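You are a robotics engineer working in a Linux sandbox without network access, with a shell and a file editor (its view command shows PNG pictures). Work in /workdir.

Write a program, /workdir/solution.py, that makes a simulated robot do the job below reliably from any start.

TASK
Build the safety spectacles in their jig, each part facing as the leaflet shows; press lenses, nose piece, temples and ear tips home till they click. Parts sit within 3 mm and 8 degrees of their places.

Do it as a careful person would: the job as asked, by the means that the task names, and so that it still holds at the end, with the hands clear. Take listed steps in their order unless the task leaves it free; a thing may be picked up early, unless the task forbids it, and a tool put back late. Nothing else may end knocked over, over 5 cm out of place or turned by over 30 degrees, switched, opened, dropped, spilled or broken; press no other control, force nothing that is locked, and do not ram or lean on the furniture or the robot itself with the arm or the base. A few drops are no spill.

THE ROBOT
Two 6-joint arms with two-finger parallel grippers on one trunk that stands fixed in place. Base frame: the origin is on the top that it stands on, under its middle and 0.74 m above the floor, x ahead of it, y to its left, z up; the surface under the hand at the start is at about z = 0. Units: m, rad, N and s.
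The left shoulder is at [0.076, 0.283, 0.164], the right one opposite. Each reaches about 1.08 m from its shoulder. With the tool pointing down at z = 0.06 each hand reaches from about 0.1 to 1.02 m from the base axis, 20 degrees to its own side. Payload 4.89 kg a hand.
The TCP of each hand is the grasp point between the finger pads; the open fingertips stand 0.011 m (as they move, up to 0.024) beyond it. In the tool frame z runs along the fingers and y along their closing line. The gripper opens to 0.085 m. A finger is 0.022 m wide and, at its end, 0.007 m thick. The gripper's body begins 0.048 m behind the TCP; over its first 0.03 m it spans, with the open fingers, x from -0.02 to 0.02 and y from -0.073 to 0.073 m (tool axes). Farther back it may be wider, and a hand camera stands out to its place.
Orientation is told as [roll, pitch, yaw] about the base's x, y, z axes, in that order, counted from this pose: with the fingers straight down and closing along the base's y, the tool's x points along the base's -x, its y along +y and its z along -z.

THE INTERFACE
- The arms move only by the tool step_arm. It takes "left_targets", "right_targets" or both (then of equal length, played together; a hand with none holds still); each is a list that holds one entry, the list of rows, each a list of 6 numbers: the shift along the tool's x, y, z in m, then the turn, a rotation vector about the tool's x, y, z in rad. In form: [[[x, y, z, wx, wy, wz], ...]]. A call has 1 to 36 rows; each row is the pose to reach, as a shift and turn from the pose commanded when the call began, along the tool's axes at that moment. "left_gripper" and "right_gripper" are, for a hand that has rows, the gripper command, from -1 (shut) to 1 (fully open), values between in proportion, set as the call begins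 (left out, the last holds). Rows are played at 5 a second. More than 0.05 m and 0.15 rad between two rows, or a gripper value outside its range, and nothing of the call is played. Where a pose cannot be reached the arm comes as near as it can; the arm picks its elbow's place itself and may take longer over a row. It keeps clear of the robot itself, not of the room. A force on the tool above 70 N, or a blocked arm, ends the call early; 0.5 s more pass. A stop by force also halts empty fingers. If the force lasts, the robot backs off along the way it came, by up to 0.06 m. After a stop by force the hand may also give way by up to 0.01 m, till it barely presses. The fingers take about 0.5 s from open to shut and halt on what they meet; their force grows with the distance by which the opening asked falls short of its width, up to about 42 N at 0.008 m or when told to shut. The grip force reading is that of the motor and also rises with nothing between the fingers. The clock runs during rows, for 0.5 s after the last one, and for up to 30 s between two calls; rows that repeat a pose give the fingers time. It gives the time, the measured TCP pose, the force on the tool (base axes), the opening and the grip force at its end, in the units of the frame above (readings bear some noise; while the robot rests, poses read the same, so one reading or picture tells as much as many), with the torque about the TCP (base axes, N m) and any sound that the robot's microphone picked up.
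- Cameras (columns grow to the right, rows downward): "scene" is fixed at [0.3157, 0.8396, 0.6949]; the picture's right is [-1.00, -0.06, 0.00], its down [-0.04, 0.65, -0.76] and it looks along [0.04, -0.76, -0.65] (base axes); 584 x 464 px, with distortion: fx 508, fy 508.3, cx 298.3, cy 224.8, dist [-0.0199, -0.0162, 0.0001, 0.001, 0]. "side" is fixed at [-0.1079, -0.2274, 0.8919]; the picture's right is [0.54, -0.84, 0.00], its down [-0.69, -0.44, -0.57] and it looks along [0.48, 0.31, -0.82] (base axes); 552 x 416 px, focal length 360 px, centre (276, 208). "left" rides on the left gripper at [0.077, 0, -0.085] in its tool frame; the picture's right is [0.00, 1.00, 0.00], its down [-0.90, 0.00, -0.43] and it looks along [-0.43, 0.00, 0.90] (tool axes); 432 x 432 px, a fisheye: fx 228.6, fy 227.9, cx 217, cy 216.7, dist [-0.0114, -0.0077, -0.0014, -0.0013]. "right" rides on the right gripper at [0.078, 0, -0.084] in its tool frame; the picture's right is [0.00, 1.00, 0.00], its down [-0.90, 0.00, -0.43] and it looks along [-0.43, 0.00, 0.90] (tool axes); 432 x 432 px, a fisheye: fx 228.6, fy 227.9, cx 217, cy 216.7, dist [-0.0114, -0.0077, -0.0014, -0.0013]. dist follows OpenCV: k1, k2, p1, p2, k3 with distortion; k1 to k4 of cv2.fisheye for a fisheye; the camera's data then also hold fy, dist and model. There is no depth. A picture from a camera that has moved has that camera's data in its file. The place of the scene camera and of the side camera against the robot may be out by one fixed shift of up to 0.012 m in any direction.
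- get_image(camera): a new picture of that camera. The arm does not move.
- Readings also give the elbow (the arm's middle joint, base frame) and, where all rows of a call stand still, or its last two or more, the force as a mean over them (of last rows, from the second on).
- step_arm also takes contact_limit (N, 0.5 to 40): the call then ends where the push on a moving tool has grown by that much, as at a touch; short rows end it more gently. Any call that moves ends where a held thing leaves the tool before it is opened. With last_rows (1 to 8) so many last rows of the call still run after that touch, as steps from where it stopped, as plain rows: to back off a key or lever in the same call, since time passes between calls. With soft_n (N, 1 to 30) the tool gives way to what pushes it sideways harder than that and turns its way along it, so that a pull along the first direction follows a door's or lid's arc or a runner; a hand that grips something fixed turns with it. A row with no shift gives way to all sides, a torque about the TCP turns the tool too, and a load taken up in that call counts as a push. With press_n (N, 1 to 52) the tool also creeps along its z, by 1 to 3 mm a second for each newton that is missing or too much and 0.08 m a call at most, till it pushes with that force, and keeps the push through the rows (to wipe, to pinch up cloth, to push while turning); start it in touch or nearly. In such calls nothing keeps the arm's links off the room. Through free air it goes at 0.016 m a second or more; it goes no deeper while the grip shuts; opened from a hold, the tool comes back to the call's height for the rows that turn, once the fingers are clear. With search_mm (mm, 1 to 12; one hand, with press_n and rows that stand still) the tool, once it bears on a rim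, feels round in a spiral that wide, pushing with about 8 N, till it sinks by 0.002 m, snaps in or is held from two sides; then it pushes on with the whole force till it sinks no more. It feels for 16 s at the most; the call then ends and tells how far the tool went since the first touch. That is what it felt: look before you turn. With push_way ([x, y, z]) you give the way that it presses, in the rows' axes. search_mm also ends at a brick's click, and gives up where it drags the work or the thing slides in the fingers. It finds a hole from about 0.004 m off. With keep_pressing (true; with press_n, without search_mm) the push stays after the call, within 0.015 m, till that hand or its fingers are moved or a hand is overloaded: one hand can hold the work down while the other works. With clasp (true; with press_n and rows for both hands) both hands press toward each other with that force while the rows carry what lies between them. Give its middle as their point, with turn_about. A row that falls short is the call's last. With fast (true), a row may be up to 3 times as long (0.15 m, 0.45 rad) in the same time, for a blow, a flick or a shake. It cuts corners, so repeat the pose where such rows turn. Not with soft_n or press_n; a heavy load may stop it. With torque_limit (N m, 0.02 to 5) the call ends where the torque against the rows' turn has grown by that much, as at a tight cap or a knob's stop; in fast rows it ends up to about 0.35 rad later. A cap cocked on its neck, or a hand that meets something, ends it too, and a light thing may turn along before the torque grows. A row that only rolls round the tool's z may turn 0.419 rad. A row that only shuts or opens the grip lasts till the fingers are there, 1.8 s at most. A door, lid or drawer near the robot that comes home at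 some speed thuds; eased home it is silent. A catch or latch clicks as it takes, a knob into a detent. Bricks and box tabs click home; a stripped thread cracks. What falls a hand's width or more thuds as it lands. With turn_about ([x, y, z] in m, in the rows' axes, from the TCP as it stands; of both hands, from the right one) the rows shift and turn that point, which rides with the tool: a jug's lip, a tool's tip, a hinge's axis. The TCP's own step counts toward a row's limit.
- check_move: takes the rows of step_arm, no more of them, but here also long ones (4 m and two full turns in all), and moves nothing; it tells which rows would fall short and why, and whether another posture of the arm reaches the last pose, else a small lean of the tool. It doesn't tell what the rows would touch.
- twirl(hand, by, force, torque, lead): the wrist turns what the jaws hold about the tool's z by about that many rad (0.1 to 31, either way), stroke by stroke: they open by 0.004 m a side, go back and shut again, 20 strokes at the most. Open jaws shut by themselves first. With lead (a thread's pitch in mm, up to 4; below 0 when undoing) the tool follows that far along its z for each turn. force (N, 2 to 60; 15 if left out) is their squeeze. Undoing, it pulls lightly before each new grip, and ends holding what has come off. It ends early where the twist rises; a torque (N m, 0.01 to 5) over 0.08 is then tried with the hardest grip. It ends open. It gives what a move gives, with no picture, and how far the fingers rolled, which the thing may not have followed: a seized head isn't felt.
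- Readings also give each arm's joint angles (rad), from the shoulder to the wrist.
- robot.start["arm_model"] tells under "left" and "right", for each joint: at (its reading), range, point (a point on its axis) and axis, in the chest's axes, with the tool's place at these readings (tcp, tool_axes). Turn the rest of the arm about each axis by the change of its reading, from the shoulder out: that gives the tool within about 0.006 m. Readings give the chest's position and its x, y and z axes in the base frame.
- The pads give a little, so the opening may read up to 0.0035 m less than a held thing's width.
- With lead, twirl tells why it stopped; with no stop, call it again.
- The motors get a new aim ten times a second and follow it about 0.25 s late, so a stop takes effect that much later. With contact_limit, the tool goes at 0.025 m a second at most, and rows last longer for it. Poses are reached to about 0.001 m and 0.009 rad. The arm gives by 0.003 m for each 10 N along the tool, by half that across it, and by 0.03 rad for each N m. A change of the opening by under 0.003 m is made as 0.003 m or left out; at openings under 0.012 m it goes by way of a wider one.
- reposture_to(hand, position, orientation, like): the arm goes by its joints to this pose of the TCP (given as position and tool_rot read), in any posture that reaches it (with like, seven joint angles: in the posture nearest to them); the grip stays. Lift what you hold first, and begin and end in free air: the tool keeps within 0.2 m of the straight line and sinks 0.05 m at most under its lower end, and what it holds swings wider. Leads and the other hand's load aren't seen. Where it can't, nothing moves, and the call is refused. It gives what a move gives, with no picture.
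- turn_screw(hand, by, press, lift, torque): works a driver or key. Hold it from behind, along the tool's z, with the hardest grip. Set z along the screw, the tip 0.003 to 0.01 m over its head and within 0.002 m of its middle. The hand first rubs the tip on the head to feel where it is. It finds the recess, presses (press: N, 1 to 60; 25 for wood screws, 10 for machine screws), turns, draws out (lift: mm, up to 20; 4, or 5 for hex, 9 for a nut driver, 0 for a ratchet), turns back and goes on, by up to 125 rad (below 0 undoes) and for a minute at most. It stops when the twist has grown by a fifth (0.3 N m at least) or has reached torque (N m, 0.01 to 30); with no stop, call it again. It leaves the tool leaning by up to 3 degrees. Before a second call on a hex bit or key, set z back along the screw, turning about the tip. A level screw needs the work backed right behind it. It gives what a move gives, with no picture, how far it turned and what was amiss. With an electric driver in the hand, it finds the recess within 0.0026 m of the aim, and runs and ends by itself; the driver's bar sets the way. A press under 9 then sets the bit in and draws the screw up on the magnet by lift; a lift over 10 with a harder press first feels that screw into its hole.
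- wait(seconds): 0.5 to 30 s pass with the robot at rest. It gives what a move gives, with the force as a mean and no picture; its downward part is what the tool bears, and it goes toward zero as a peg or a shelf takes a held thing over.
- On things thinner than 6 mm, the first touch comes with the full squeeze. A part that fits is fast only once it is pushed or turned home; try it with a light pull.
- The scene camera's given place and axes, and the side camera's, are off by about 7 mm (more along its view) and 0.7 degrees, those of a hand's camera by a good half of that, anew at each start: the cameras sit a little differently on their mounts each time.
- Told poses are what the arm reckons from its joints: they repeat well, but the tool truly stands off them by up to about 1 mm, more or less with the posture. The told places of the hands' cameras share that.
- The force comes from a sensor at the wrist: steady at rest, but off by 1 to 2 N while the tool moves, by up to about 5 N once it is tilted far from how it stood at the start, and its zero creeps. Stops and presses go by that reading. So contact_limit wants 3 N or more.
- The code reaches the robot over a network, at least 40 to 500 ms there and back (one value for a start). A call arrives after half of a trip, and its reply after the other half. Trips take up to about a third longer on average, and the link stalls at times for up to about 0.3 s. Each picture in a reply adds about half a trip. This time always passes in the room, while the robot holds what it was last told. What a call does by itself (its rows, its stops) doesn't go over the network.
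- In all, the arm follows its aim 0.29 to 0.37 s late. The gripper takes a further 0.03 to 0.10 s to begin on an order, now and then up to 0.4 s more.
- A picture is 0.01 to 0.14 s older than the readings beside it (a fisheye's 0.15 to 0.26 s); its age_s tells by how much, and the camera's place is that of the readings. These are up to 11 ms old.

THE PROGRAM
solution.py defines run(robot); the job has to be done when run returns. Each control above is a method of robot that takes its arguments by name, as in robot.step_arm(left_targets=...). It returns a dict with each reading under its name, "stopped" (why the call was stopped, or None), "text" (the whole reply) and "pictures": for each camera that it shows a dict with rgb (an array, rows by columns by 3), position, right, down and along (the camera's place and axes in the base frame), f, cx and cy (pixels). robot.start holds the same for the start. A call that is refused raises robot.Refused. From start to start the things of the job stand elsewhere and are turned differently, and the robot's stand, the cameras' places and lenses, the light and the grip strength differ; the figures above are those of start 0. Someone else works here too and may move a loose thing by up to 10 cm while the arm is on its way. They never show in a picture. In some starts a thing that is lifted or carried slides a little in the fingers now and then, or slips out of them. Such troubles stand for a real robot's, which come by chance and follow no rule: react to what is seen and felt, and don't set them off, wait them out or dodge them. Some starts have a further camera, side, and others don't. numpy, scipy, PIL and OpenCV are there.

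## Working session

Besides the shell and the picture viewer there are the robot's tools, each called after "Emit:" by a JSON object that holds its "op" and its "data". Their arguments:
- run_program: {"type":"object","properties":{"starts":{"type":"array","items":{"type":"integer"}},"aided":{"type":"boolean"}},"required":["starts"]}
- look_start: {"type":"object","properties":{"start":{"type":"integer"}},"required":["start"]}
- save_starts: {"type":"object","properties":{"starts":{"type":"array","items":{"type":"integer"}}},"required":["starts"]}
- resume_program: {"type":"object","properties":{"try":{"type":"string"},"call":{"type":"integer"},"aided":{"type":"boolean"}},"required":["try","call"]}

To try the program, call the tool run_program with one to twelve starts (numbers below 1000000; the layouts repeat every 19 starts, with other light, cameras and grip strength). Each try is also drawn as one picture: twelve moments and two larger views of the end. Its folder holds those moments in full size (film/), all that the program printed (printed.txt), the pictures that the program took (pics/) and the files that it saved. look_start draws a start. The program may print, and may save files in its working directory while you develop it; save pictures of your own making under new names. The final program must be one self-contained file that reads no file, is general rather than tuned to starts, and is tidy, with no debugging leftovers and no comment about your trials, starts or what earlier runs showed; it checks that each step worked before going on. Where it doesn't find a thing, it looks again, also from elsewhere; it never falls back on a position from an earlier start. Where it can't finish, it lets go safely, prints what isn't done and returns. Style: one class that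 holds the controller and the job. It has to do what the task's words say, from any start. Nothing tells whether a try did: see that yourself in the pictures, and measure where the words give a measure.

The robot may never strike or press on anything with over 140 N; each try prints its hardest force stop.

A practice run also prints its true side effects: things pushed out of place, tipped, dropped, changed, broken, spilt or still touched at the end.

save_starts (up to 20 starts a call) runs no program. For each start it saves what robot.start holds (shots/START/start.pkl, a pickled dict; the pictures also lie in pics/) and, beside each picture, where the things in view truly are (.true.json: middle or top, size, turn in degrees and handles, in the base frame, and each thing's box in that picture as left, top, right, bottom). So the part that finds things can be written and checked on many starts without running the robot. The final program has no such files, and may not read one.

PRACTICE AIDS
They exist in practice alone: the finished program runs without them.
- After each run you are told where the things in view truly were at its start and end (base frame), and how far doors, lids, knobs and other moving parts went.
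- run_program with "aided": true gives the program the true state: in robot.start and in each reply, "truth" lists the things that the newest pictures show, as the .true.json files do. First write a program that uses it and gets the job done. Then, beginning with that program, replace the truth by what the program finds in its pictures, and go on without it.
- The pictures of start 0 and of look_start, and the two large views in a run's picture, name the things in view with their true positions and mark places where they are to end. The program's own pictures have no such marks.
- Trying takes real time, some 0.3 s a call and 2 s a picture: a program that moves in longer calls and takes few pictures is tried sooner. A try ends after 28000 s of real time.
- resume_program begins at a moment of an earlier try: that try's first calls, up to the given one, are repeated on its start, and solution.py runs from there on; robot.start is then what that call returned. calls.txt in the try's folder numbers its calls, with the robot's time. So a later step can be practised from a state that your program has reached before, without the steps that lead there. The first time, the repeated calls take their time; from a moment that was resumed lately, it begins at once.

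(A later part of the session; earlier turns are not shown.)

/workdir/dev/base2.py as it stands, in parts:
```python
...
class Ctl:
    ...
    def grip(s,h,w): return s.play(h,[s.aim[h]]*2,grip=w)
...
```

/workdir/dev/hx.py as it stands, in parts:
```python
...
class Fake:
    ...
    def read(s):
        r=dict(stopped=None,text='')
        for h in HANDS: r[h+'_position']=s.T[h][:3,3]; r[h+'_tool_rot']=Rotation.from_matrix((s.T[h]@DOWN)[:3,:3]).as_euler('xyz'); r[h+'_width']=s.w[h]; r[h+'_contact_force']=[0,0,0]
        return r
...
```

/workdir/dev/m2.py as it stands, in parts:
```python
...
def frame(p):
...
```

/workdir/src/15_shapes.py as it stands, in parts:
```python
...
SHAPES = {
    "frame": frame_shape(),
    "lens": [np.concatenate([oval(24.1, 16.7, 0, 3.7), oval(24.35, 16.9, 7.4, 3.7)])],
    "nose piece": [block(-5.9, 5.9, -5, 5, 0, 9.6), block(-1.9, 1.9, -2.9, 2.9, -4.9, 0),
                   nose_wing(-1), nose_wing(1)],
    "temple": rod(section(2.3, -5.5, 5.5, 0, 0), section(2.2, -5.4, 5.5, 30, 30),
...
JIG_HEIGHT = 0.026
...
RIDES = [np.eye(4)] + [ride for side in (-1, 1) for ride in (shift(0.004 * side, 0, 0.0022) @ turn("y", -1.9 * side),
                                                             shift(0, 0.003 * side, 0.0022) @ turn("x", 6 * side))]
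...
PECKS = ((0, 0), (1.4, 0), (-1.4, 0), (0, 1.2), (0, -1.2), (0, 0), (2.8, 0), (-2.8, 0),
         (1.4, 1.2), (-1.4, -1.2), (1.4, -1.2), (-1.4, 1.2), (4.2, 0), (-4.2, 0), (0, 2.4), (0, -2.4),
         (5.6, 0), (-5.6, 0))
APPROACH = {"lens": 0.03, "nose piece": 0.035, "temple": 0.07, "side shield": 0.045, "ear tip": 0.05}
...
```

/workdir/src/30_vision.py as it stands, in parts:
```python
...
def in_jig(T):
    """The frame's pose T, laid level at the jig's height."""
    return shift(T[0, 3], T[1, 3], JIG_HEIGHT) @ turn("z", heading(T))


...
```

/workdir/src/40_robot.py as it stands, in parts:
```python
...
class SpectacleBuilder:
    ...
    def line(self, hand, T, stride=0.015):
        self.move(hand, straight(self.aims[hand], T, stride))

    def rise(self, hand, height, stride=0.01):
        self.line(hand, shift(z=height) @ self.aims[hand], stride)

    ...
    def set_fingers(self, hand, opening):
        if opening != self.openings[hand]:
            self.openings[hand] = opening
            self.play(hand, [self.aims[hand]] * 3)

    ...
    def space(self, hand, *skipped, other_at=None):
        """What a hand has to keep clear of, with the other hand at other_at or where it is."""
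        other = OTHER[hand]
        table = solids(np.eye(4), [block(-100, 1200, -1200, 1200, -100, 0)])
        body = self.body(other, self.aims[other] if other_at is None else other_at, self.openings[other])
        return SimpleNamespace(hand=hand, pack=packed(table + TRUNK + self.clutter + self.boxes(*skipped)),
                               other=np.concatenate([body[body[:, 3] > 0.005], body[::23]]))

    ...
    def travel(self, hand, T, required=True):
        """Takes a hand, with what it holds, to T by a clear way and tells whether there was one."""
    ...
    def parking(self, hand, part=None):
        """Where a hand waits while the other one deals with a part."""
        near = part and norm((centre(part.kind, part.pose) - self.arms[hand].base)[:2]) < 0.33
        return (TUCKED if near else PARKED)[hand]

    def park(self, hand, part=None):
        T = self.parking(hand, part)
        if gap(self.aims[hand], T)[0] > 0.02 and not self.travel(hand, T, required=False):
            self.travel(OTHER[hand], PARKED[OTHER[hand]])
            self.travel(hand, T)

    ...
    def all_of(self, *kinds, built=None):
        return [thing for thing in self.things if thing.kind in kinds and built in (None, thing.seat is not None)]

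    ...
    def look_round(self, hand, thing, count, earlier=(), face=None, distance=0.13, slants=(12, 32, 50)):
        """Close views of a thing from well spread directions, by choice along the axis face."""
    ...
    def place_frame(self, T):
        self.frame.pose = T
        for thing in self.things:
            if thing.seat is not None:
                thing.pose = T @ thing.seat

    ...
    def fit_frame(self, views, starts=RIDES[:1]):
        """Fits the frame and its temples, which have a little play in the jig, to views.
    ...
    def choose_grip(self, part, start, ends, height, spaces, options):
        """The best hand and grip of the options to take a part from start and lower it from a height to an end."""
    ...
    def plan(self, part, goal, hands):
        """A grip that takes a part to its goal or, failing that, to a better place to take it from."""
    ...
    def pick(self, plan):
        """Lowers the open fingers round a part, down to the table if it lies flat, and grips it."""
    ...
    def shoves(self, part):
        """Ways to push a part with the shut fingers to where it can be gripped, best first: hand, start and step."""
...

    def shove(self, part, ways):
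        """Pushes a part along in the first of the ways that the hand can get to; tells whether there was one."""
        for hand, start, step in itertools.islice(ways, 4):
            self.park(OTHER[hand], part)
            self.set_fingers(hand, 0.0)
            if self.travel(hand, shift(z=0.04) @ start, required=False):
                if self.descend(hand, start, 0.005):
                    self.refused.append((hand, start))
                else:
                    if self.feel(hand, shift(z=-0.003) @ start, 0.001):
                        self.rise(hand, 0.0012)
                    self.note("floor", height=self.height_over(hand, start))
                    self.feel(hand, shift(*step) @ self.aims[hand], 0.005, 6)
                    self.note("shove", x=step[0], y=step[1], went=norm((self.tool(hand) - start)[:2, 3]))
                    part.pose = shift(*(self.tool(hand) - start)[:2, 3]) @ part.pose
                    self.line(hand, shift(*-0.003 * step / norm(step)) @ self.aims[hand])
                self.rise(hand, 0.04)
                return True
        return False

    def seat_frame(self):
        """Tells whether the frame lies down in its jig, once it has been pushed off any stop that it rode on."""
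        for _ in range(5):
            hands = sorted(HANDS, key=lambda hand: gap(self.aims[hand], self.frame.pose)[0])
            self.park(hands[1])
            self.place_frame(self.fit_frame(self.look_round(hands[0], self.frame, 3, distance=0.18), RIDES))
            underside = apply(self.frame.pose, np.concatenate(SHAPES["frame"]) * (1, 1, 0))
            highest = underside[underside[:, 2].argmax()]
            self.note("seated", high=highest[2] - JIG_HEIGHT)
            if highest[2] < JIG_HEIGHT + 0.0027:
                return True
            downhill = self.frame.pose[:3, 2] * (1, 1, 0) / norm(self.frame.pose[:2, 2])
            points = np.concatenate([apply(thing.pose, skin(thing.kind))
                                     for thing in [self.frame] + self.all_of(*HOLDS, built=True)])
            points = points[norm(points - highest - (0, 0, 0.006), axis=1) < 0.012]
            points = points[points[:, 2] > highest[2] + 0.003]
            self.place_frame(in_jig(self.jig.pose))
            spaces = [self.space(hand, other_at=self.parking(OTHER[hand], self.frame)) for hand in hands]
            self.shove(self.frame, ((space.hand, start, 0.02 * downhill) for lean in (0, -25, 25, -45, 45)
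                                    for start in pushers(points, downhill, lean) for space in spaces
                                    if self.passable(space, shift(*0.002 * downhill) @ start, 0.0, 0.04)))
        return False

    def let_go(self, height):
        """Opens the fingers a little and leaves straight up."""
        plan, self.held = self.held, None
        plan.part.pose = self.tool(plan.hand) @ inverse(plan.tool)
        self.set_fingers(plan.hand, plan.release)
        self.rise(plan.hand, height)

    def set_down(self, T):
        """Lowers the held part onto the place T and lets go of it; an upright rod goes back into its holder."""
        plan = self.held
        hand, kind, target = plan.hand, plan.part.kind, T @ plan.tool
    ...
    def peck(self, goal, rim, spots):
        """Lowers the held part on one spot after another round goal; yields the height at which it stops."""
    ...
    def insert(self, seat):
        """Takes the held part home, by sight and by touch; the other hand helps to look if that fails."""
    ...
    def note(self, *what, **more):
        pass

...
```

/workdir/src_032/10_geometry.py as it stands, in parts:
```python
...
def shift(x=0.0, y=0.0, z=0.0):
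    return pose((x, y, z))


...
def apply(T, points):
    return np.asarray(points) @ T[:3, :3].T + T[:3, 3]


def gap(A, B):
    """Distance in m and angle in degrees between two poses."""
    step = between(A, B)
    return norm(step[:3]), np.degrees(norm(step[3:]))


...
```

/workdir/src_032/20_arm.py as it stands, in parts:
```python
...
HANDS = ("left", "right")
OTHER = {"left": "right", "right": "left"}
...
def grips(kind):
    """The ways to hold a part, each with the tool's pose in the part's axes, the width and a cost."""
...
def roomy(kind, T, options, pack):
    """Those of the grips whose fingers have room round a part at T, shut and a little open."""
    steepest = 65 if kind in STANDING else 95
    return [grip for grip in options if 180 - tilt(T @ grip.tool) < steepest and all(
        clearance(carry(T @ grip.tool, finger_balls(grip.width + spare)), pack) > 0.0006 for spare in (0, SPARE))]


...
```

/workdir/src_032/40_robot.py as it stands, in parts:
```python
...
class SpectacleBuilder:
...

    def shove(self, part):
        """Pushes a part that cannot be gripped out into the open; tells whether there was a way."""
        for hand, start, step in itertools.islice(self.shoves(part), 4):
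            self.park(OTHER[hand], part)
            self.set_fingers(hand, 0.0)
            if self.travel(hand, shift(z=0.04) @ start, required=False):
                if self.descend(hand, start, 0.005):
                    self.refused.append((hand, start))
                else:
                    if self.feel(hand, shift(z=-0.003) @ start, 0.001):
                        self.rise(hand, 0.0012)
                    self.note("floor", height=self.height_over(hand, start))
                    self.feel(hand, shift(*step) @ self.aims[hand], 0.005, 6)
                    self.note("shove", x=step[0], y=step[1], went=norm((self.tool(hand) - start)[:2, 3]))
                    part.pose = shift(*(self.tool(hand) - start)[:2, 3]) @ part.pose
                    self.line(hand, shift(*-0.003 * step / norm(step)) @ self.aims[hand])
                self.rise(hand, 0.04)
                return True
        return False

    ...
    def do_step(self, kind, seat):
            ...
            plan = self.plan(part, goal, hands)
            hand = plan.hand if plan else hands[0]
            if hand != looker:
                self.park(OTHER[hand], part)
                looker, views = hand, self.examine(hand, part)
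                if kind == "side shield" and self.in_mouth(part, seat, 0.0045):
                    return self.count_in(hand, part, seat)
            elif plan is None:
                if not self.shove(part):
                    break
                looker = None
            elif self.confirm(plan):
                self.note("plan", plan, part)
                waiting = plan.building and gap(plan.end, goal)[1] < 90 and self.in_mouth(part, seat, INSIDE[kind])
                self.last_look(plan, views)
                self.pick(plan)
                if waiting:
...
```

```bash
cd /workdir; sed -n 215,560p src/40_robot.py
```

```text
        fingers = solids(self.tool(self.held.hand), finger_blocks(self.held.width)) if self.held else []
        return self.boxes(*skipped) + TRUNK + fingers

    def settle(self, views):
        """Brings views into line with what is known of the cameras and the plates."""
        for view in views:
            seat_view(view, self.mounts[view.hand])
            shade_view(view, self.all_of("jig", "holder", "lens rest"))

    def all_of(self, *kinds, built=None):
        return [thing for thing in self.things if thing.kind in kinds and built in (None, thing.seat is not None)]

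    def add(self, kind, T):
        self.things.append(SimpleNamespace(kind=kind, pose=T, seat=None, score=1.0))
        return self.things[-1]

    def forget(self, part):
        self.things = [thing for thing in self.things if thing is not part]

    def look_round(self, hand, thing, count, earlier=(), face=None, distance=0.13, slants=(12, 32, 50)):
        """Close views of a thing from well spread directions, by choice along the axis face."""
        self.set_fingers(hand, WIDEST)
        space, balls, screens = self.space(hand), hand_balls(WIDEST), self.screens(thing)
        target, points = centre(thing.kind, thing.pose), skin(thing.kind)
        points = apply(thing.pose, points[::len(points) // 60])
        options, views = [], []
        for yaw, slant, farther in itertools.product(range(-180, 180, 30), slants, (0, 0.05, 0.11)):
            T = hand_pose(target, yaw, slant - 17)
            back = apply(turn("z", yaw) @ turn("y", -slant), (0, 0, 1.0))
            T[:3, 3] += back * (distance + farther) - T[:3, :3] @ CAMERA
            if self.room(space, T, balls) > 0.012:
                blocked = hidden(apply(T, CAMERA), points, screens).mean()
                facing = 0 if face is None else min(abs(back @ face), 0.6)
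                options.append((T, back, facing - 5 * farther - 1.5 * blocked))
        seen_from = [view.camera[:3, 3] - target for view in earlier]

        def worth(option):
            T, back, merit = option
            novelty = min([1.1] + [np.arccos(np.clip(back @ way / norm(way), -1, 1)) for way in seen_from])
            rolls = [posture(self.arms[hand], one).joints[5] for one in (T, self.aims[hand])]
            return merit + novelty - 0.05 * abs(rolls[0] - rolls[1])

        for _ in range(count + 6):
            if options and len(views) < count:
                T, back, _ = options.pop(int(np.argmax([worth(option) for option in options])))
                if self.travel(hand, T, required=False):
                    views.append(self.look(hand))
                    seen_from.append(back)
        return views

    def overview(self):
        """Views of the whole table from above by both hands, from other places each time."""
        views, aside = [], (0.0, 0.04, -0.04)[self.surveys % 3]
        self.surveys += 1
        for hand in sorted(HANDS, key=lambda hand: self.aims[hand][2, 3]):
            self.park(OTHER[hand])
            side = -self.arms[hand].side
            for x, y, yaw, lean in ((0.36, 0.36, 0, -15), (0.27, 0.1, -20, -5), (0.42, 0.1, -165, -8),
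                                    (0.42, 0.3, -135, -12)):
                T = hand_pose((x + aside / 2, side * (y - aside), 0.3), side * (yaw + 400 * abs(aside)), lean)
                if self.travel(hand, T, required=False):
                    self.set_fingers(hand, WIDEST)
                    views.append(self.look(hand))
        return views

    def calibrate(self, hand, views):
        """Finds how a camera sits on its hand, from its views of the frame."""
        views = [view for view in views if view.hand == hand]
        shape, T = SHAPES["frame"], self.frame.pose
        found = fit(shape, "blue", T, views, freedom(T, (15, 15, 0, 0, 0, 5)), (), (14, 10, 7, 5, 3, 2, 2),
                    [0.005, 0.005, 0.01, 0.01, 0.01, 0.01])
        self.note("calib", found, self.frame)
        if found.support < 0.4:
            raise RuntimeError(f"the {hand} camera does not see the frame clearly")
        self.mounts[hand] = self.mounts[hand] @ found.mount
        self.jig.pose = found.pose @ shift(z=-JIG_HEIGHT)
        self.place_frame(found.pose)
        self.settle(views)

    def place_frame(self, T):
        self.frame.pose = T
        for thing in self.things:
            if thing.seat is not None:
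                thing.pose = T @ thing.seat

    def get_bearings(self):
        """Finds the frame, calibrates both cameras on it and takes stock of the table."""
        self.things = []
        views = self.overview()
        self.frame, self.jig = self.add("frame", np.eye(4)), self.add("jig", np.eye(4))
        for hand in HANDS:
            own = [view for view in views if view.hand == hand]
            self.frame.pose = find_frame(own)
            self.calibrate(hand, own)
        self.take_stock(views)
        for hand in HANDS[::-1]:
            self.park(OTHER[hand])
            views += self.look_round(hand, self.frame, 4, distance=0.125)
            self.calibrate(hand, views)
        self.take_stock(views)

    def take_stock(self, views):
        """Finds the leaflet, the plates, the loose parts and other obstacles in views of the table."""
        earlier = self.all_of(*HOLDS, built=False)
        self.things = [self.frame, self.jig] + self.all_of(*HOLDS, built=True)
        leaflet = self.add("leaflet", find_leaflet(views))
        taken = solids(self.jig.pose, BULK["jig"][:1])
        taken += solids(leaflet.pose @ turn("x", 27), [block(-220, 220, 0, 400, 0, 1)])
        plates = []
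        for _ in range(3):
            score, T = find_plate(views, taken)
            found = fit(SHAPES["holder"][:1], "solid", T, views, freedom(T, (5, 5, 0, 0, 0, 3)), self.boxes(),
                        (8, 6, 4, 2, 2))
            cardboard = creaminess(views, T) > 1.3
            plates.append((score + found.support - 0.3 * cardboard, found.pose))
            taken += solids(T, BULK["holder"][:1])
        plates = [T for _, T in sorted(plates, key=lambda plate: -plate[0])[:2]]
        for kind, T in zip(("lens rest", "holder"), sorted(plates, key=lambda T: creaminess(views, T))):
            self.add(kind, self.facing_on(T))
        self.settle(views)
        for kind in ("lens", "ear tip", "nose piece", "temple", "side shield"):
            wanted = sum(step == kind for step, _ in STEPS) - len(self.all_of(kind))
            if wanted:
                found = self.search(kind, views, (*TABLE[0], 0.002), TABLE[1], 0.004)
                found = distinct(kind, found + [(0.45, part.pose) for part in earlier if part.kind == kind])
                found = [(score - 0.3 * sum(step == kind and norm(centre(kind, T) - place) < 0.02
                                            for step, place in self.mirages), T) for score, T in found]
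                for score, T in sorted(found, key=lambda one: -one[0])[:wanted]:
                    self.add(kind, T).score = score
        self.clutter = find_clutter([without(view, "solid", self.things, ()) for view in views]) + self.backdrop()

    def backdrop(self):
        """A box over all that lies behind the leaflet, where the hands have nothing to do."""
        return solids(shift(x=self.all_of("leaflet")[0].pose[0, 3]), [block(190, 700, -900, 900, 0, 330)])

    def facing_on(self, T):
        """Of the two headings of a thing that looks alike from both ends, that nearer to the frame's."""
        return T if T[:3, 0] @ self.frame.pose[:3, 0] > 0 else T @ turn("z", 180)

    def sockets(self, kind):
        """The poses in which the holder keeps parts of a kind."""
        return [holder.pose @ socket for holder in self.all_of("holder") for socket in SOCKETS.get(kind, ())]

    def search(self, kind, views, low, high, step, skipped=None):
        """Scored poses, best first, at which the views show a part that is not known yet."""
        colour = COLOURS[kind]
        akin = [thing for thing in self.things if thing is not skipped and COLOURS.get(thing.kind) in AKIN[colour]]
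        views = [without(view, colour, akin, self.all_of("leaflet")) for view in views]
        boxes = self.screens(skipped)
        sockets = self.sockets(kind)
        stands = [(T @ turn("z", yaw), bonus) for T in sockets for yaw, bonus in ((0, 0.1), (180, 0.05))]
        stands += [(skipped.pose, 0.0)] if skipped else []

        def inside(T):
            return ((T[:2, 3] > low[:2]) & (T[:2, 3] < high[:2])).all()

        standing = [apply(T, skin(kind)[::4]) for T in sockets if inside(T)]
        likely = [lump for lump in lumps(views, colour, low, (*high[:2], TALLEST[kind]), step, boxes)
                  if np.ptp(lump, axis=0).max() < 0.05 + np.ptp(skin(kind), axis=0).max()
                  and (kind == "temple" or self.supported(kind, lump))
                  and all(norm((lump.mean(0) - arm.base)[:2]) > 0.1 for arm in self.arms.values())]
        found = [recognise(kind, lump, step, views, boxes, stands) for lump in likely[:16] + standing]
        if kind == "side shield":
            found += [find_sleeve(views, temple.pose, self.screens(skipped, temple))
                      for temple in self.all_of("temple", built=True) if inside(temple.pose)
                      and all(gap(temple.pose, other.pose)[0] > 0.01 for other in self.all_of(kind, built=True))]
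        return distinct(kind, [(score, T) for score, T in found
                               if score > 0.3 and self.supported(kind, apply(T, skin(kind)))])

    def supported(self, kind, points):
        """Whether a part's points reach down to the table or a fixture, or else hang on a temple."""
        temples = [box for temple in self.all_of("temple") for box in solids(temple.pose, BULK["temple"])]
        return points[:, 2].min() < 0.048 or kind != "temple" and within(points, temples, 0.006).any()

    def examine(self, hand, part):
        """Measures a loose part in close views, which it returns."""
        kind, middle, views = part.kind, centre(part.kind, part.pose), []
        face = part.pose[:3, 0] if kind in ("side shield", "temple", "ear tip") else None
        reach, distance = (0.075, 0.17) if kind == "temple" else (0.05, 0.13)
        for count in (3, 2):
            views += self.look_round(hand, part, count, views, face, distance)
            found = self.search(kind, views, (*(middle[:2] - reach), 0.001), middle + reach, 0.0025, part)
            found = [(score - 4 * norm(centre(kind, T) - middle), score, T) for score, T in found if score > 0.55]
            if found:
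                _, part.score, T = max(found, key=lambda one: one[0])
                part.pose = by_stripe(views, T, self.screens(part)) if kind == "temple" else T
                self.refine(part, views)
                return views
        self.forget(part)
        self.mirages.append((kind, middle))
        raise RuntimeError(f"the {kind} is not where it was seen")

    def refine(self, part, views):
        """Fits a loose part's pose closely to views.

        One that is all but level is taken to rest on its support, and one in the holder to share its heading.
        """
        kind = part.kind
        usual = {"lens": self.facing_on, "temple": laid_flat}.get(kind, np.copy)
        T = usual(part.pose)
        middle, (angle, rest) = pose(centre(kind, T)), rest_angle(kind, T)
        lean, swivel = (0.3 if angle < 5 else 4), 4
        if angle < 5:
            levelling = twist([0, 0, 0, *np.cross(T[:3, :3] @ RESTS[kind][rest][2, :3], (0, 0, 1))])
            T = middle @ levelling @ inverse(middle) @ T
            for socket in self.sockets(kind):
                off = (heading(socket) - heading(T) + 90) % 180 - 90
                if gap(socket, T)[0] < 0.012 and abs(off) < 12:
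                    T, swivel = T @ turn("z", off), 0.2
        T = usual(fit(SHAPES[kind], COLOURS[kind], T, views, freedom(T, (2, 2, 2, lean, lean, swivel), middle),
                      self.screens(part), (4, 3, 2, 2)).pose)
        part.pose = shift(z=max(0, -0.0005 - apply(T, skin(kind))[:, 2].min())) @ T

    def fit_frame(self, views, starts=RIDES[:1]):
        """Fits the frame and its temples, which have a little play in the jig, to views.

        A single view from the side tells little about depth, so it is trusted less.
        """
        T, temples = in_jig(self.jig.pose), self.all_of("temple", built=True)
        steepness = sum((view.camera - T)[2, 3] / gap(view.camera, T)[0] for view in views)
        trust = 1.0 if steepness > 0.75 else 0.2
        shape = SHAPES["frame"] + [apply(temple.seat, piece) for temple in temples for piece in SHAPES["temple"]]
        lean = 0.3 if temples else 0.1
        ways, screens = freedom(T, (1.5, 1.5, 0.7, lean, lean, 0.7)), self.screens(self.frame, self.jig, *temples)
        found = max((fit(shape, "striped", T @ start, views, trust * ways, screens) for start in starts),
                    key=lambda one: one.support)
        self.note("frame", found, self.frame)
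        if found.count > 100 and found.support < 0.07:
            raise RuntimeError("the frame is not where it was")
        return found.pose

    # ------------------------------------------------------------ choosing a grip

    def passable(self, space, T, opening, height):
        """Whether a hand can come straight down to T from a height."""
        balls = hand_balls(opening)
        return all(self.room(space, shift(z=z) @ T, balls) > 0.0004
                   for z in np.linspace(0, height, int(height / 0.02) + 2))

    def choose_grip(self, part, start, ends, height, spaces, options):
        """The best hand and grip of the options to take a part from start and lower it from a height to an end."""
        def cost(option):
            grip, roll, spare, end = option
            return (grip.cost + roll / 900 - 100 * spare + gap(start, end)[1] / 120 + 5 * (end - ends[0])[2, 3]
                    + sum(((180 - tilt(T @ grip.tool)) / 40) ** 2 for T in (start, end)))

        failures = collections.Counter()
        for option in sorted(itertools.product(options, (0, 180), (2 * SPARE, SPARE), ends), key=cost):
            grip, roll, spare, end = option
            tool, short = grip.tool @ turn("z", roll), (end - ends[0])[2, 3]
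            for space in spaces:
                key = space.hand, grip.group, roll, spare, id(end)
                if failures[key] < 3:
                    opening, release = (wide_enough(part.kind, T, grip, extra) for T, extra in ((start, spare), (end, SPARE)))
                    if (self.passable(space, start @ tool, opening, APPROACH[part.kind])
                            and self.passable(space, end @ tool, release, height - short)):
                        return SimpleNamespace(
                            hand=space.hand, part=part, tool=tool, width=grip.width, opening=opening, release=release,
                            end=end, short=short, height=height - short, low=start[2, :3] @ grip.up > 0.9,
                            cost=cost(option), building=True)
                    failures[key] += 1
        return None

    def table_poses(self, part, goal, rest):
        """Poses on free spots of the table in which a part could rest on its way to the goal."""
        kind, size = part.kind, np.ptp(skin(part.kind), axis=0).max()
        around = packed(TRUNK + self.clutter + self.boxes(part))
        spots = [spot for spot in lattice((0.18, -0.34, 0.03), (0.46, 0.34, 0.03), 0.04).reshape(-1, 3)
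                 if clearance(np.array([[*spot, 0.01 + size / 2]]), around) > 0.03]
        spots.sort(key=lambda spot: norm(2 * spot - goal[:3, 3] - part.pose[:3, 3])
                   - 4 * clearance(np.array([[*spot[:2], 0.1, 0.09]]), around))
        for spot, yaw in itertools.product(spots[:15:3], (0, 45, -45, 90, -90, 135, -135, 180)):
            T = turn("z", heading(goal) + yaw) @ rest
            T[:3, 3] = (spot - centre(kind, T)) * [1, 1, 0]
            yield shift(z=-apply(T, skin(kind))[:, 2].min()) @ T

    def plan(self, part, goal, hands):
        """A grip that takes a part to its goal or, failing that, to a better place to take it from."""
        kind, start = part.kind, shift(z=0.0012) @ part.pose
        height = RIM[kind] + SAG[kind] + 0.03
        spaces = [self.space(hand, part, other_at=self.parking(OTHER[hand], part)) for hand in hands]
        pack, goal = spaces[0].pack, shift(z=CATCH[kind] * (kind == "lens")) @ goal
        builders = roomy(kind, goal, [grip for grip in grips(kind) if grip.builds], pack)
        ends = [goal] + {"lens": [goal @ turn("z", 180)], "side shield": [shift(z=0.04) @ goal]}.get(kind, [])
        direct = self.choose_grip(part, start, ends, height, spaces, roomy(kind, start, builders, pack))
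        if direct:
            return direct
        takers, rests = roomy(kind, start, grips(kind), pack), RESTS[kind][kind not in STANDING:]
        swivel = turn("z", self.random.uniform(-90, 90))
        detours = [(rest, True) for rest in rests] + [
            (swivel @ rest, False) for rest in sorted(rests, key=lambda rest: -rest[2, 2])]
        for rest, last in detours:
            for T in self.table_poses(part, goal, rest):
                now, later = roomy(kind, T, takers, pack), roomy(kind, T, builders, pack)
                if not now or last and not later:
                    break
                first = self.choose_grip(part, start, [T], 0.03 + SAG[kind], spaces, now)
                if first and (not last or self.choose_grip(part, T, ends, height, spaces, later)):
                    first.building = False
                    return first
        return None

    def confirm(self, plan):
        """Whether the hand has a way, which the robot permits, to both ends of a plan."""
        self.set_fingers(plan.hand, plan.opening)
        space = self.space(plan.hand, plan.part)
        for T, opening, height in ((plan.part.pose @ plan.tool, plan.opening, APPROACH[plan.part.kind]),
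                                   (plan.end @ plan.tool, plan.release, plan.height)):
            way = self.route(space, shift(z=height) @ T, hand_balls(opening))
            if way is None or not self.permitted(plan.hand, way + straight(way[-1], T)):
                self.refused.append((plan.hand, T))
                return False
        return True

    # ------------------------------------------------------------ handling

    def last_look(self, plan, views):
        """Takes the hand over a part and checks that it still lies as in the views; a doubt counts once for a place."""
        part, before = plan.part, plan.part.pose
        self.travel(plan.hand, shift(z=APPROACH[part.kind]) @ before @ plan.tool)
        view = self.look(plan.hand)
        there = fit(SHAPES[part.kind], COLOURS[part.kind], before, [view], freedom(before, (1.5, 1.5, 0.5, 1, 1, 2)),
                    self.screens(part), (4, 2))
        self.note("there", there, part)
        if there.count <= 20 or there.support > (0.15 if part.kind == "side shield" else 0.35):
            self.refine(part, views + [view])
        elif gap(self.doubted, before)[0] > 0.003:
            self.doubted = before
            self.forget(part)
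            raise RuntimeError(f"the {part.kind} has moved")

    def pick(self, plan):
        """Lowers the open fingers round a part, down to the table if it lies flat, and grips it."""
        hand, part = plan.hand, plan.part
        target, height = part.pose @ plan.tool, APPROACH[part.kind]
        plan.idle = self.force(hand)
        if self.descend(hand, target, 0.002 + 0.002 * plan.low) or self.feel(hand, shift(z=-0.003 * plan.low) @ target, 0.001):
            if self.height_over(hand, target) > 0.002:
                self.rise(hand, height)
                raise RuntimeError(f"the fingers met something by the {part.kind}")
        self.set_fingers(hand, 0.0)
        width = self.reading[hand + "_width"]
        self.note("grip", width=width, height=self.height_over(hand, target))
        if abs(width - plan.width) > min(0.003, 0.5 * plan.width):
            self.set_fingers(hand, plan.opening)
            self.rise(hand, height)
```

```bash
cd /workdir; sed -n 683,1100p src/40_robot.py
```

```text
            ways = freedom(T, (spread[0], 0.5, spread[0], 0.2, spread[1], 0.2), pads)
            results.append(fit(SHAPES[kind], COLOURS[kind], T, views, ways, self.screens(plan.part), (6, 4, 2, 2)))
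        return max(results, key=lambda found: (2 * found.support - 1) * found.count)

    def hover(self, seat):
        """Brings the held part over its seat."""
        plan = self.held
        kind = plan.part.kind
        self.travel(plan.hand, shift(z=RIM[kind] + max(0.028, SAG[kind] + 0.02)) @ self.seat_pose(kind, seat) @ plan.tool)
        plan.part.pose = self.tool(plan.hand) @ inverse(plan.tool)

    def watch(self, seat):
        """Measures from the side, with the other hand's camera, whether the held part has slid between the pads."""
        plan = self.held
        self.hover(seat)
        watcher, tool = OTHER[plan.hand], self.tool(plan.hand)
        waiting = self.aims[watcher]
        views = self.look_round(watcher, plan.part, 2, (), tool[:3, 1], 0.17, (50, 65))
        if views:
            agreement = shift(*(self.frame.pose - self.fit_frame(views))[:3, 3])
            for view in views:
                view.camera = agreement @ view.camera
            drops = range(-8, 33, 8) if SAG[plan.part.kind] else (-4, 0, 4)
            steady = self.fit_held(views, (1, 1))
            slid = self.fit_held(views, (4, 5), itertools.product((0,), drops, range(-24, 25, 8)))
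            self.note("still", steady, plan.part)
            self.note("watch", slid, plan.part)
            if slid.support > max(0.4, steady.support + 0.08):
                plan.tool = inverse(slid.pose) @ tool
            self.travel(watcher, waiting)

    def line_up(self, seat):
        """Measures the held part and the frame under it with the hand's own camera; gives the tool's goal."""
        plan = self.held
        hand, part = plan.hand, plan.part
        self.hover(seat)
        views = [self.look(hand)]
        self.place_frame(self.fit_frame(views))
        steady = self.fit_held(views, (0.15, 0.15) if part.kind == "lens" else (0.5, 0.4))
        slid = self.fit_held(views, (3, 5), itertools.product((0, -4, 4), (0, 4), (0, -7, 7)))
        self.note("held", steady, part)
        self.note("slid", slid, part)
        found = slid if slid.support > steady.support + 0.15 else steady
        if found.support > 0.4:
            plan.tool = inverse(found.pose) @ self.tool(hand)
        return self.seat_pose(part.kind, seat) @ plan.tool

    def height_over(self, hand, goal):
        return self.tool(hand)[2, 3] - goal[2, 3]

    def press(self, hand, travel, most=50):
        """Pushes down harder and harder till a click is heard, then takes the push off again by feel."""
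        start, idle = self.aims[hand], self.force(hand)

        def push():
            return self.force(hand) - idle

        depth = travel + 0.004
        while not self.snapped and depth < travel + 0.03 and push() < most:
            deeper = shift(z=-depth) @ start
            if not self.play(hand, straight(self.aims[hand], deeper, 0.002) + [deeper]):
                break
            depth += min(0.003, (most + 5 - push()) * 0.0003)
        self.note("press", push=push(), sunk=self.height_over(hand, start))
        for _ in range(5):
            if push() > 3:
                self.play(hand, [shift(z=0.00025 * push()) @ self.aims[hand]] * 2)
        self.aims[hand] = self.tool(hand)

    def press_on_top(self, hand, part):
        """Presses a part that lies in its seat with the shut fingers, held as upright as there is room for."""
        top, space = apply(part.pose, (0, 0, skin(part.kind)[:, 2].max())), self.space(hand, part)
        yaw = np.degrees(np.arctan2(-self.aims[hand][0, 1], self.aims[hand][1, 1]))
        self.set_fingers(hand, 0.0)
        for lean, swivel in itertools.product((0, 10, -10, 20, -20), (0, 45, -45, 90, -90, 180)):
            target = hand_pose(top, yaw + swivel, lean) @ shift(z=-finger_reach(0.0))
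            above = shift(z=0.012) @ target
            if self.passable(space, shift(z=0.002) @ target, 0.0, 0.03) and self.travel(hand, above, required=False):
                for _ in range(3):
                    self.feel(hand, shift(z=-0.004) @ target, 0.001)
                    self.press(hand, CATCH[part.kind])
                    self.line(hand, above, 0.008)
                    if self.snapped:
                        break
                return self.rise(hand, 0.03)

    def peck(self, goal, rim, spots):
        """Lowers the held part on one spot after another round goal; yields the height at which it stops."""
        hand, highest, depth = self.held.hand, rim, 0.021 if self.held.part.kind == "ear tip" else 0.013
        along = goal[:3, 1] * [1, 1, 0] / norm(goal[:2, 1])
        for number, (u, v) in enumerate(spots):
            spot = shift(*(u * np.cross(along, (0, 0, 1)) + v * along) * MM) @ goal
            if number:
                above = shift(z=highest + 0.004) @ spot
                self.play(hand, straight(self.aims[hand], shift(z=(above - self.aims[hand])[2, 3]) @ self.aims[hand],
                                         0.003) + [above] * 2)
            if number or not self.descend(hand, goal, rim + 0.004):
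                self.feel(hand, shift(z=rim - depth) @ spot, 0.001)
            self.note("peck", u=u * MM, v=v * MM, height=self.height_over(hand, goal))
            highest = max(highest, self.height_over(hand, goal))
            yield self.height_over(hand, goal)

    def find_mouth(self, goal, spots, limit):
        """Feels for the mouth of its seat with the held part; gives up at a touch more than limit over the rim."""
        kind, highest = self.held.part.kind, 0.0
        mouth = shift(*self.frame.pose[:3, 1] * 0.0026 * (kind == "side shield")) @ goal
        for height in self.peck(mouth, RIM[kind], spots):
            if self.snapped or -0.005 < height < max(INSIDE[kind], highest - 0.003):
                return True
            if height > RIM[kind] + limit:
                break
            highest = max(highest, height)
        return False

    def insert(self, seat):
        """Takes the held part home, by sight and by touch; the other hand helps to look if that fails."""
        hand, kind = self.held.hand, self.held.part.kind
        for attempt, (count, limit, force) in enumerate(((7, 0.008, 35), (12, 0.008, 50), (len(PECKS), 0.04, 50))):
            if attempt and kind in ("temple", "side shield"):
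                self.watch(seat)
            goal = self.line_up(seat)
            if self.find_mouth(goal, PECKS[:count], limit) and self.push_in(goal, force):
                return self.finish(seat)
            self.rise(hand, 0.02, 0.003)
        raise RuntimeError(f"the {kind} does not go in")

    def push_in(self, goal, force=50):
        """Takes the held part on from the mouth of its seat, and tells whether the fingers are to let go.

        A shield or a tip that is on its temple is let go of even if it sticks: a pull would lift the frame.
        """
        plan = self.held
        hand, kind = plan.hand, plan.part.kind
        if kind == "side shield":
            if not any(self.feel(hand, shift(z=height) @ goal, 0.005, 10) for height in (0.075, plan.short + 0.005)
                       if self.height_over(hand, goal) > height):
                self.feel(hand, shift(z=plan.short - 0.002) @ goal, 0.001, 6)
            self.note("slide", height=self.height_over(hand, goal))
        elif kind not in STANDING:
            self.press(hand, CATCH[kind], force)
        entered = -0.005 < self.height_over(hand, goal) < INSIDE[kind] + 0.002 * (kind == "side shield")
        return self.snapped or kind in ("lens", "nose piece") or kind != "temple" and entered

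    def finish(self, seat):
        """Lets go of the part in its seat, presses it if it has not clicked yet, and checks that it sits there."""
        hand, part = self.held.hand, self.held.part
        self.let_go({"lens": 0.015, "temple": 0.065}.get(part.kind, 0.045))
        part.pose = self.seat_pose(part.kind, seat)
        if part.kind in ("lens", "nose piece") and not self.snapped:
            self.press_on_top(hand, part)
        if part.kind == "side shield":
            self.examine(hand, part)
            self.note("shield", SimpleNamespace(pose=part.pose, support=part.score, count=0),
                      SimpleNamespace(kind=part.kind, pose=self.seat_pose(part.kind, seat)))
            if not self.in_mouth(part, seat, 0.0045):
                raise RuntimeError("the side shield is not down on its temple")
        elif not self.snapped:
            raise RuntimeError(f"the {part.kind} did not click")
        self.count_in(hand, part, seat)

    def in_mouth(self, part, seat, height):
        """Whether a part lies in line with its seat and at most a height over it."""
        off = inverse(self.seat_pose(part.kind, seat)) @ part.pose
        return norm(off[:2, 3]) < 0.004 and off[2, 3] < height and gap(off, np.eye(4))[1] < 20

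    def count_in(self, hand, part, seat):
        """Takes a part as built in. A temple is measured, for the parts that go on it."""
        part.pose = self.seat_pose(part.kind, seat)
        part.nominal, part.seat = seat, inverse(self.frame.pose) @ part.pose
        if part.kind == "temple":
            views = self.look_round(hand, part, 2, (), part.pose[:3, 0], 0.17)
            self.place_frame(self.fit_frame(views))
            found = fit(SHAPES["temple"], "striped", part.pose, views,
                        freedom(part.pose, (0.2, 0.2, 0.3, 0.5, 0.5, 0.5)), self.screens(part), (5, 3, 2))
            self.note("temple", found, part)
            part.pose, part.seat = found.pose, inverse(self.frame.pose) @ found.pose

    def note(self, *what, **more):
        pass

    # ------------------------------------------------------------ the job

    def choose_part(self, kind):
        """The loose part to take next: one that lies in the way, or the one that leaves its twin the shorter way."""
        seats = [self.frame.pose @ other for step, other in self.steps_left() if step == kind]
        points, loose = skin(kind)[::9], self.all_of(kind, built=False)
        if not loose:
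            raise RuntimeError(f"no {kind} is to be seen")
        return min(loose, key=lambda part: norm((part.pose - seats[0])[:3, 3]) - norm((part.pose - seats[-1])[:3, 3])
                   + 30 * cdist(apply(part.pose, points), apply(seats[0], points)).min(initial=0.04)
                   + (part.score < 0.6))

    def do_step(self, kind, seat):
        """Builds one part in, by way of other places on the table if it lies awkwardly."""
        self.snapped, self.refused = False, []
        part, looker, views = self.choose_part(kind), None, []
        for _ in range(16):
            goal = self.seat_pose(kind, seat)
            hands = sorted(HANDS, key=lambda hand: norm(self.arms[hand].base - (part.pose + goal)[:3, 3] / 2)
                           - (hand == looker))
            plan = self.plan(part, goal, hands)
            hand = plan.hand if plan else hands[0]
            if hand != looker:
                self.park(OTHER[hand], part)
                looker, views = hand, self.examine(hand, part)
                if kind == "side shield" and self.in_mouth(part, seat, 0.0045):
                    return self.count_in(hand, part, seat)
            elif plan is None:
                if not self.shove(part, self.shoves(part)):
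                    break
                looker = None
            elif self.confirm(plan):
                self.note("plan", plan, part)
                waiting = plan.building and gap(plan.end, goal)[1] < 90 and self.in_mouth(part, seat, INSIDE[kind])
                self.last_look(plan, views)
                self.pick(plan)
                if waiting:
                    self.line(hand, shift(z=self.height_over(hand, goal @ plan.tool)) @ goal @ plan.tool, 0.002)
                    if self.push_in(goal @ plan.tool):
                        return self.finish(seat)
                self.lift()
                if plan.building:
                    return self.insert(seat if gap(plan.end, goal)[1] < 90 else seat @ turn("z", 180))
                self.set_down(plan.end)
                looker = None
        raise RuntimeError(f"no grip takes the {kind} to its seat")

    def put_back(self):
        """Puts a held part back where it came from or, failing that, down where it is."""
        try:
            self.set_down(self.held.origin)
        except RuntimeError:
            if self.held:
                self.feel(self.held.hand, shift(z=-0.3) @ self.aims[self.held.hand], 0.004)
                self.let_go(0.05)

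    def clear_away(self):
        """Empties both hands and takes them out of the way."""
        if self.held:
            self.put_back()
        for hand in sorted(HANDS, key=lambda hand: -self.aims[hand][2, 3]):
            if gap(self.aims[hand], PARKED[hand])[0] > 0.02 and not self.travel(hand, PARKED[hand], required=False):
                self.feel(hand, shift(z=np.clip(0.25 - self.aims[hand][2, 3], 0.01, 0.1)) @ self.aims[hand], 0.005, 10)
                self.park(hand)

    def steps_left(self):
        return STEPS[len(self.all_of(*HOLDS, built=True)):]

    def build(self):
        """Does the leaflet's steps in their order, and takes stock of the table again after any trouble."""
        troubles, known, stale, seated = 0, False, False, None
        while troubles < PATIENCE and seated is None:
            try:
                if not known:
                    self.get_bearings()
                elif stale:
                    self.clear_away()
                    self.take_stock(self.overview())
                    self.seat_frame()
                known, stale = True, False
                while self.steps_left():
                    self.do_step(*self.steps_left()[0])
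                seated = self.seat_frame()
            except (RuntimeError, ValueError, IndexError, self.robot.Refused) as trouble:
                self.note("trouble", trouble)
                print(trouble)
                troubles, stale = troubles + 1, True
        try:
            self.clear_away()
        except (RuntimeError, self.robot.Refused) as trouble:
            print(f"the hands are not parked: {trouble}")
        left = [kind for kind, _ in self.steps_left()] + ["frame flat in its jig"] * (not seated)
        print("not done: " + ", ".join(left) if left else "the spectacles are built")


def run(robot):
    SpectacleBuilder(robot).build()
```

```bash
cd /workdir; python - <<'E'
import sys; sys.path.insert(0,'dev')
from ed import F
s=open('src/40_robot.py').read()
a=s.index('    def seat_frame(self):'); b=s.index('    def let_go(self, height):')
new='''    def seat_frame(self):
        """Tells whether the frame lies down in its jig, once it has been lifted off any stop that it rode on."""
        for tries_left in (3, 2, 1, 0):
            hands = sorted(HANDS, key=lambda hand: gap(self.aims[hand], self.frame.pose)[0])
            self.park(hands[1])
            self.place_frame(self.fit_frame(self.look_round(hands[0], self.frame, 3, distance=0.18), RIDES))
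            height = apply(self.frame.pose, np.concatenate(SHAPES["frame"]) * (1, 1, 0))[:, 2].max() - JIG_HEIGHT
            self.note("seated", high=height)
            if height < 0.0027 or not (tries_left and self.lift_frame_in(hands)):
                return height < 0.0027

    def lift_frame_in(self, hands):
        """Takes the frame by a part that has clicked in, if one can be gripped, and feels for its place in the jig."""
        for kind in ("nose piece", "temple", "ear tip", "lens"):
            for part in self.random.permutation(self.all_of(kind, built=True)):
                spaces = [self.space(hand, part, other_at=self.parking(OTHER[hand])) for hand in hands]
                builders = roomy(kind, part.pose, [grip for grip in grips(kind) if grip.builds], spaces[0].pack)
                if plan := self.choose_grip(part, part.pose, [part.pose], 0.02, spaces, builders):
                    self.park(OTHER[plan.hand])
                    self.set_fingers(plan.hand, plan.opening)
                    self.travel(plan.hand, shift(z=APPROACH[kind]) @ part.pose @ plan.tool)
                    self.snapped = True
                    self.pick(plan)
                    self.rise(plan.hand, 0.006, 0.003)
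                    goal = in_jig(self.jig.pose) @ part.seat @ plan.tool
                    self.line(plan.hand, shift(z=0.009) @ goal, 0.003)
                    any(height < 0.0015 for height in self.peck(goal, 0.005, PECKS[:12]))
                    self.let_go(APPROACH[kind])
                    self.place_frame(in_jig(self.jig.pose))
                    return True
        return False

'''
s=s[:a]+new+s[b:]
# shove back to a single-purpose method
s=s.replace('''    def shove(self, part, ways):
        """Pushes a part along in the first of the ways that the hand can get to; tells whether there was one."""
        for hand, start, step in itertools.islice(ways, 4):''','''    def shove(self, part):
        """Pushes a part to where it can be gripped, and tells whether there was a way to."""
        for hand, start, step in itertools.islice(self.shoves(part), 4):''')
s=s.replace("self.shove(part, self.shoves(part))","self.shove(part)")
open('src/40_robot.py','w').write(s)
E
cat dev/resume.py; cat dev/wrap.py | head -120; cd dev; ALL=1 STALE=False python resume.py 032_start122 479 xreseat.py
```

```text
"""resume.py RUN CALL [extra.py]: solution.py that goes on from that call of a logged try (hands empty)"""
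from lib import *
import base64,zlib,os
L=rlog(sys.argv[1]); n=int(sys.argv[2])
e=[x for x in L if 'pic' in x and x['n']>n]; e=e[0] if e else [x for x in L if 'pic' in x][-1]
if os.environ.get('ALL'):
    fr=e['things'][0]['pose']; t=e['things'][e['held']['index']]; done=[x for x in e['things'] if x['kind']=='ear tip' and x['seat'] is not None][0]; t['seat']=shift(x=-2*done['seat'][0,3])@done['seat']; t['pose']=fr@t['seat']
st=dict(things=e['things'],mounts=e['mounts'],clutter=e['clutter'],arm=ARM)
os.system('/workdir/dev/build.sh')
s=open('/workdir/solution.py').read()
s=s.replace('seated = 0, False, False,','seated = 0, True, %s,'%(os.environ.get('STALE','True')))
s+='''
import base64,zlib
_ST=pickle.loads(zlib.decompress(base64.b64decode(%r)))
_init=SpectacleBuilder.__init__
def _resumed(self,robot):
    robot.start=dict(robot.r.wait(seconds=0.5),arm_model=_ST['arm']); robot.n=%d+1; _init(self,robot)
    self.things=[SimpleNamespace(**t) for t in _ST['things']]; self.mounts=_ST['mounts']; self.clutter=_ST['clutter']
    self.frame,self.jig=self.all_of('frame')[0],self.all_of('jig')[0]
    self.openings={h:min(robot.start[h+'_width'],WIDEST) for h in HANDS}
SpectacleBuilder.__init__=_resumed
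'''%(base64.b64encode(zlib.compress(pickle.dumps(st))).decode(),n)
if len(sys.argv)>3: s+=open(sys.argv[3]).read()
open('/workdir/solution.py','w').write(s)
print([(t['kind'],t['seat'] is not None) for t in e['things'] if t['kind'] in HOLDS])


# ======== development wrapper: logging only
import pickle, time, traceback
_NM={'safety lens':'lens','safety frame temple':'temple','safety frame front':'frame','temple holder':'holder'}
_F=open('notes.txt','w')
def _say(*a): print(*a,file=_F,flush=True)
class _Spy:
    rel=None; seen={}
    def __init__(s,robot): s.r=robot; s.start=robot.start; s.log=[]; s.truth=[]; s.n=0; s.b=None; s.Refused=robot.Refused; s.t=0; s.events=[]
    def __getattr__(s,name):
        def call(**kw):
            was=kw
            if name=='step_arm': kw=_meddle(s,kw)
            r=getattr(s.r,name)(**kw)
            if kw is not was: r=dict(r,stopped='the held thing left the tool')
            s.n+=1; s.t=r.get('time',s.t)
            e=dict(n=s.n,call=name,kw=kw,read={k:v for k,v in r.items() if k not in('pictures','arm_model')})
            if name=='get_image':
                p=dict(r['pictures'][kw['camera']]); p['rgb']=cv2.imencode('.jpg',p['rgb'],[cv2.IMWRITE_JPEG_QUALITY,98,cv2.IMWRITE_JPEG_SAMPLING_FACTOR,cv2.IMWRITE_JPEG_SAMPLING_FACTOR_444])[1]; e['pic']=p; s.truth=r.get('truth') or []
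                b=s.b; e['things']=[dict(vars(t)) for t in b.things]; e['mounts']=dict(b.mounts); e['clutter']=b.clutter; e['where']=[f.name for f in traceback.extract_stack()][-6:-1]
                e['held']=b.held and dict(kind=b.held.part.kind,tool=b.held.tool,hand=b.held.hand,width=b.held.width,index=[t is b.held.part for t in b.things].index(True))
            elif name=='check_move':
                if 'every row' not in r['text']: _say('   ?',s.n,r['text'][:170])
            else:
                ex=[l[:140] for l in r['text'].split('\n') if not l.startswith(('head pan','left_','right_','chest','time','left joints','right joints')) and 'changed by as much' not in l and l!='heard: snap' and 'stops so far' not in l]
                if ex: _say('   !',s.n,ex)
                s.watch(r)
            s.log.append(e); return r
        return call
    def watch(s,r):
        b=s.b; tr=[x for x in r.get('truth') or [] if 'centre' in x]; mine=None
        if b.held:
            h=b.held.hand; T=pose(r[h+'_position'],Rotation.from_euler('xyz',r[h+'_tool_rot']).as_matrix())@DOWN
            P=T@inverse(b.held.tool); m=centre(b.held.part.kind,P)
            c=[x for x in tr if _NM.get(x['name'],x['name'])==b.held.part.kind]
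            if c:
                mine=min(c,key=lambda x:norm(x['centre']-m)); rel=apply(inverse(T),mine['centre'])*1000
                if s.rel is not None and norm(rel-s.rel)>2: _say('   SLID',s.n,b.held.part.kind,np.round(rel-s.rel,1).tolist(),'y%d t%d'%((heading(P)-mine['yaw']+180)%360-180,tilt(P)-mine['tilt']),'w %.1f'%(r[h+'_width']*1000)); s.rel=rel; s.events.append('slid%d'%s.n)
                if s.rel is None: s.rel=rel
        else: s.rel=None
        now={}
        for x in tr: now.setdefault(x['name'],[]).append(x['centre'])
            old=s.seen.get(k)
            if old and len(old)==len(v) and not(b.held and _NM.get(k,k)==b.held.part.kind):
                for c in v:
                    d=min(norm(np.subtract(c,o)) for o in old)
                    if d>0.0035: _say('   MOVED',s.n,k,'by %d to'%(d*1000),np.round(np.array(c)*1000).astype(int).tolist()); s.events.append('moved%d'%s.n)
        s.seen=now
_DROPS=[]
def _meddle(spy,kw):
    b=spy.b
    if not(b and b.held and b.held.part.kind in _DROPS and {'line_up','travel'}<={f.name for f in traceback.extract_stack()}): return kw
    _DROPS.remove(b.held.part.kind); h=b.held.hand; rows=kw[h+'_targets'][0]; n=1+int(len(rows)*np.random.default_rng(int(spy.t*100)).random())
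    spy.r.step_arm(**{h+'_targets':[rows[:n]]}); spy.r.step_arm(**{h+'_targets':[[[0.]*6]*3],h+'_gripper':2*(b.held.width+.012)/WIDEST-1}); spy.n+=2
    spy.log+=[dict(spy.log[-1],n=spy.n-k) for k in (1,0)]; _say('   DROP TEST',spy.n)
    return {h+'_targets':[[[0.]*6]*3],h+'_gripper':-1}
def _err(spy,t):
    c=[x for x in spy.truth if _NM.get(x['name'],x['name'])==t.kind]
    if not c or t.kind not in HOLDS: return ''
    m=centre(t.kind,t.pose)-t.pose[:3,2]*(.003 if t.kind=='temple' else 0); x=min(c,key=lambda x:norm(x['centre']-m))
    return 'err %s y%d t%d'%(np.round((m-x['centre'])*1000,1).tolist(),round((heading(t.pose)-x['yaw']+180)%360-180),round(tilt(t.pose)-x['tilt']))
def _note(self,tag,a=None,part=None,**more):
    spy=self.robot; o=' '.join('%s %.1f'%(k,v if k=='push' else v*1000) for k,v in more.items())
    if tag=='plan': o='%s %s lean %d/%d w %.1f open %.0f cost %.1f score %.2f %s %s'%(part.kind,a.hand,180-tilt(part.pose@a.tool),180-tilt(a.end@a.tool),a.width*1000,a.opening*1000,a.cost,part.score,'' if a.building else 'VIA TABLE',_err(spy,part))
    elif tag=='trouble': o='#### '+str(a)
    elif a is not None: o='sup %.2f n %d moved %s %s'%(a.support,a.count,np.round(between(part.pose,a.pose)*1000,1).tolist(),_err(spy,SimpleNamespace(kind=part.kind,pose=a.pose)))
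    _say(' ' if tag!='plan' else '',spy.n,tag,o,'snap' if tag=='press' and self.snapped else '')
SpectacleBuilder.note=_note
_stock=SpectacleBuilder.take_stock
def _take(self,views):
    _stock(self,views); spy=self.robot; keep=spy.truth; spy.truth=[x for e in [e for e in spy.log if 'pic' in e][-8:] for x in e['read'].get('truth') or []][::-1]
    _say(spy.n,'stock',' | '.join('%s %.2f %s'%(t.kind[:4],t.score,_err(spy,t)[4:] or np.round(t.pose[:2,3]*1000).tolist()) for t in self.things if t.seat is None and t.kind in HOLDS),'clutter',len(self.clutter)); spy.truth=keep
SpectacleBuilder.take_stock=_take
PATIENCE=5
def run(robot):
    spy=_Spy(robot); t0=time.time(); c0=time.process_time()
    try:
        spy.b=SpectacleBuilder(spy); spy.b.build()
    except Exception: print(traceback.format_exc()[-700:])
    pickle.dump(spy.log,open('log.pkl','wb'))
    print('END built %d calls %d sim %d real %d cpu %d'%(sum(t.seat is not None for t in spy.b.things),spy.n,spy.t,time.time()-t0,time.process_time()-c0),' '.join(spy.events[:6]))
2085 solution.py
[('lens', True), ('lens', True), ('ear tip', True), ('ear tip', True), ('nose piece', True), ('temple', True), ('temple', True), ('side shield', True), ('side shield', True)]
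```

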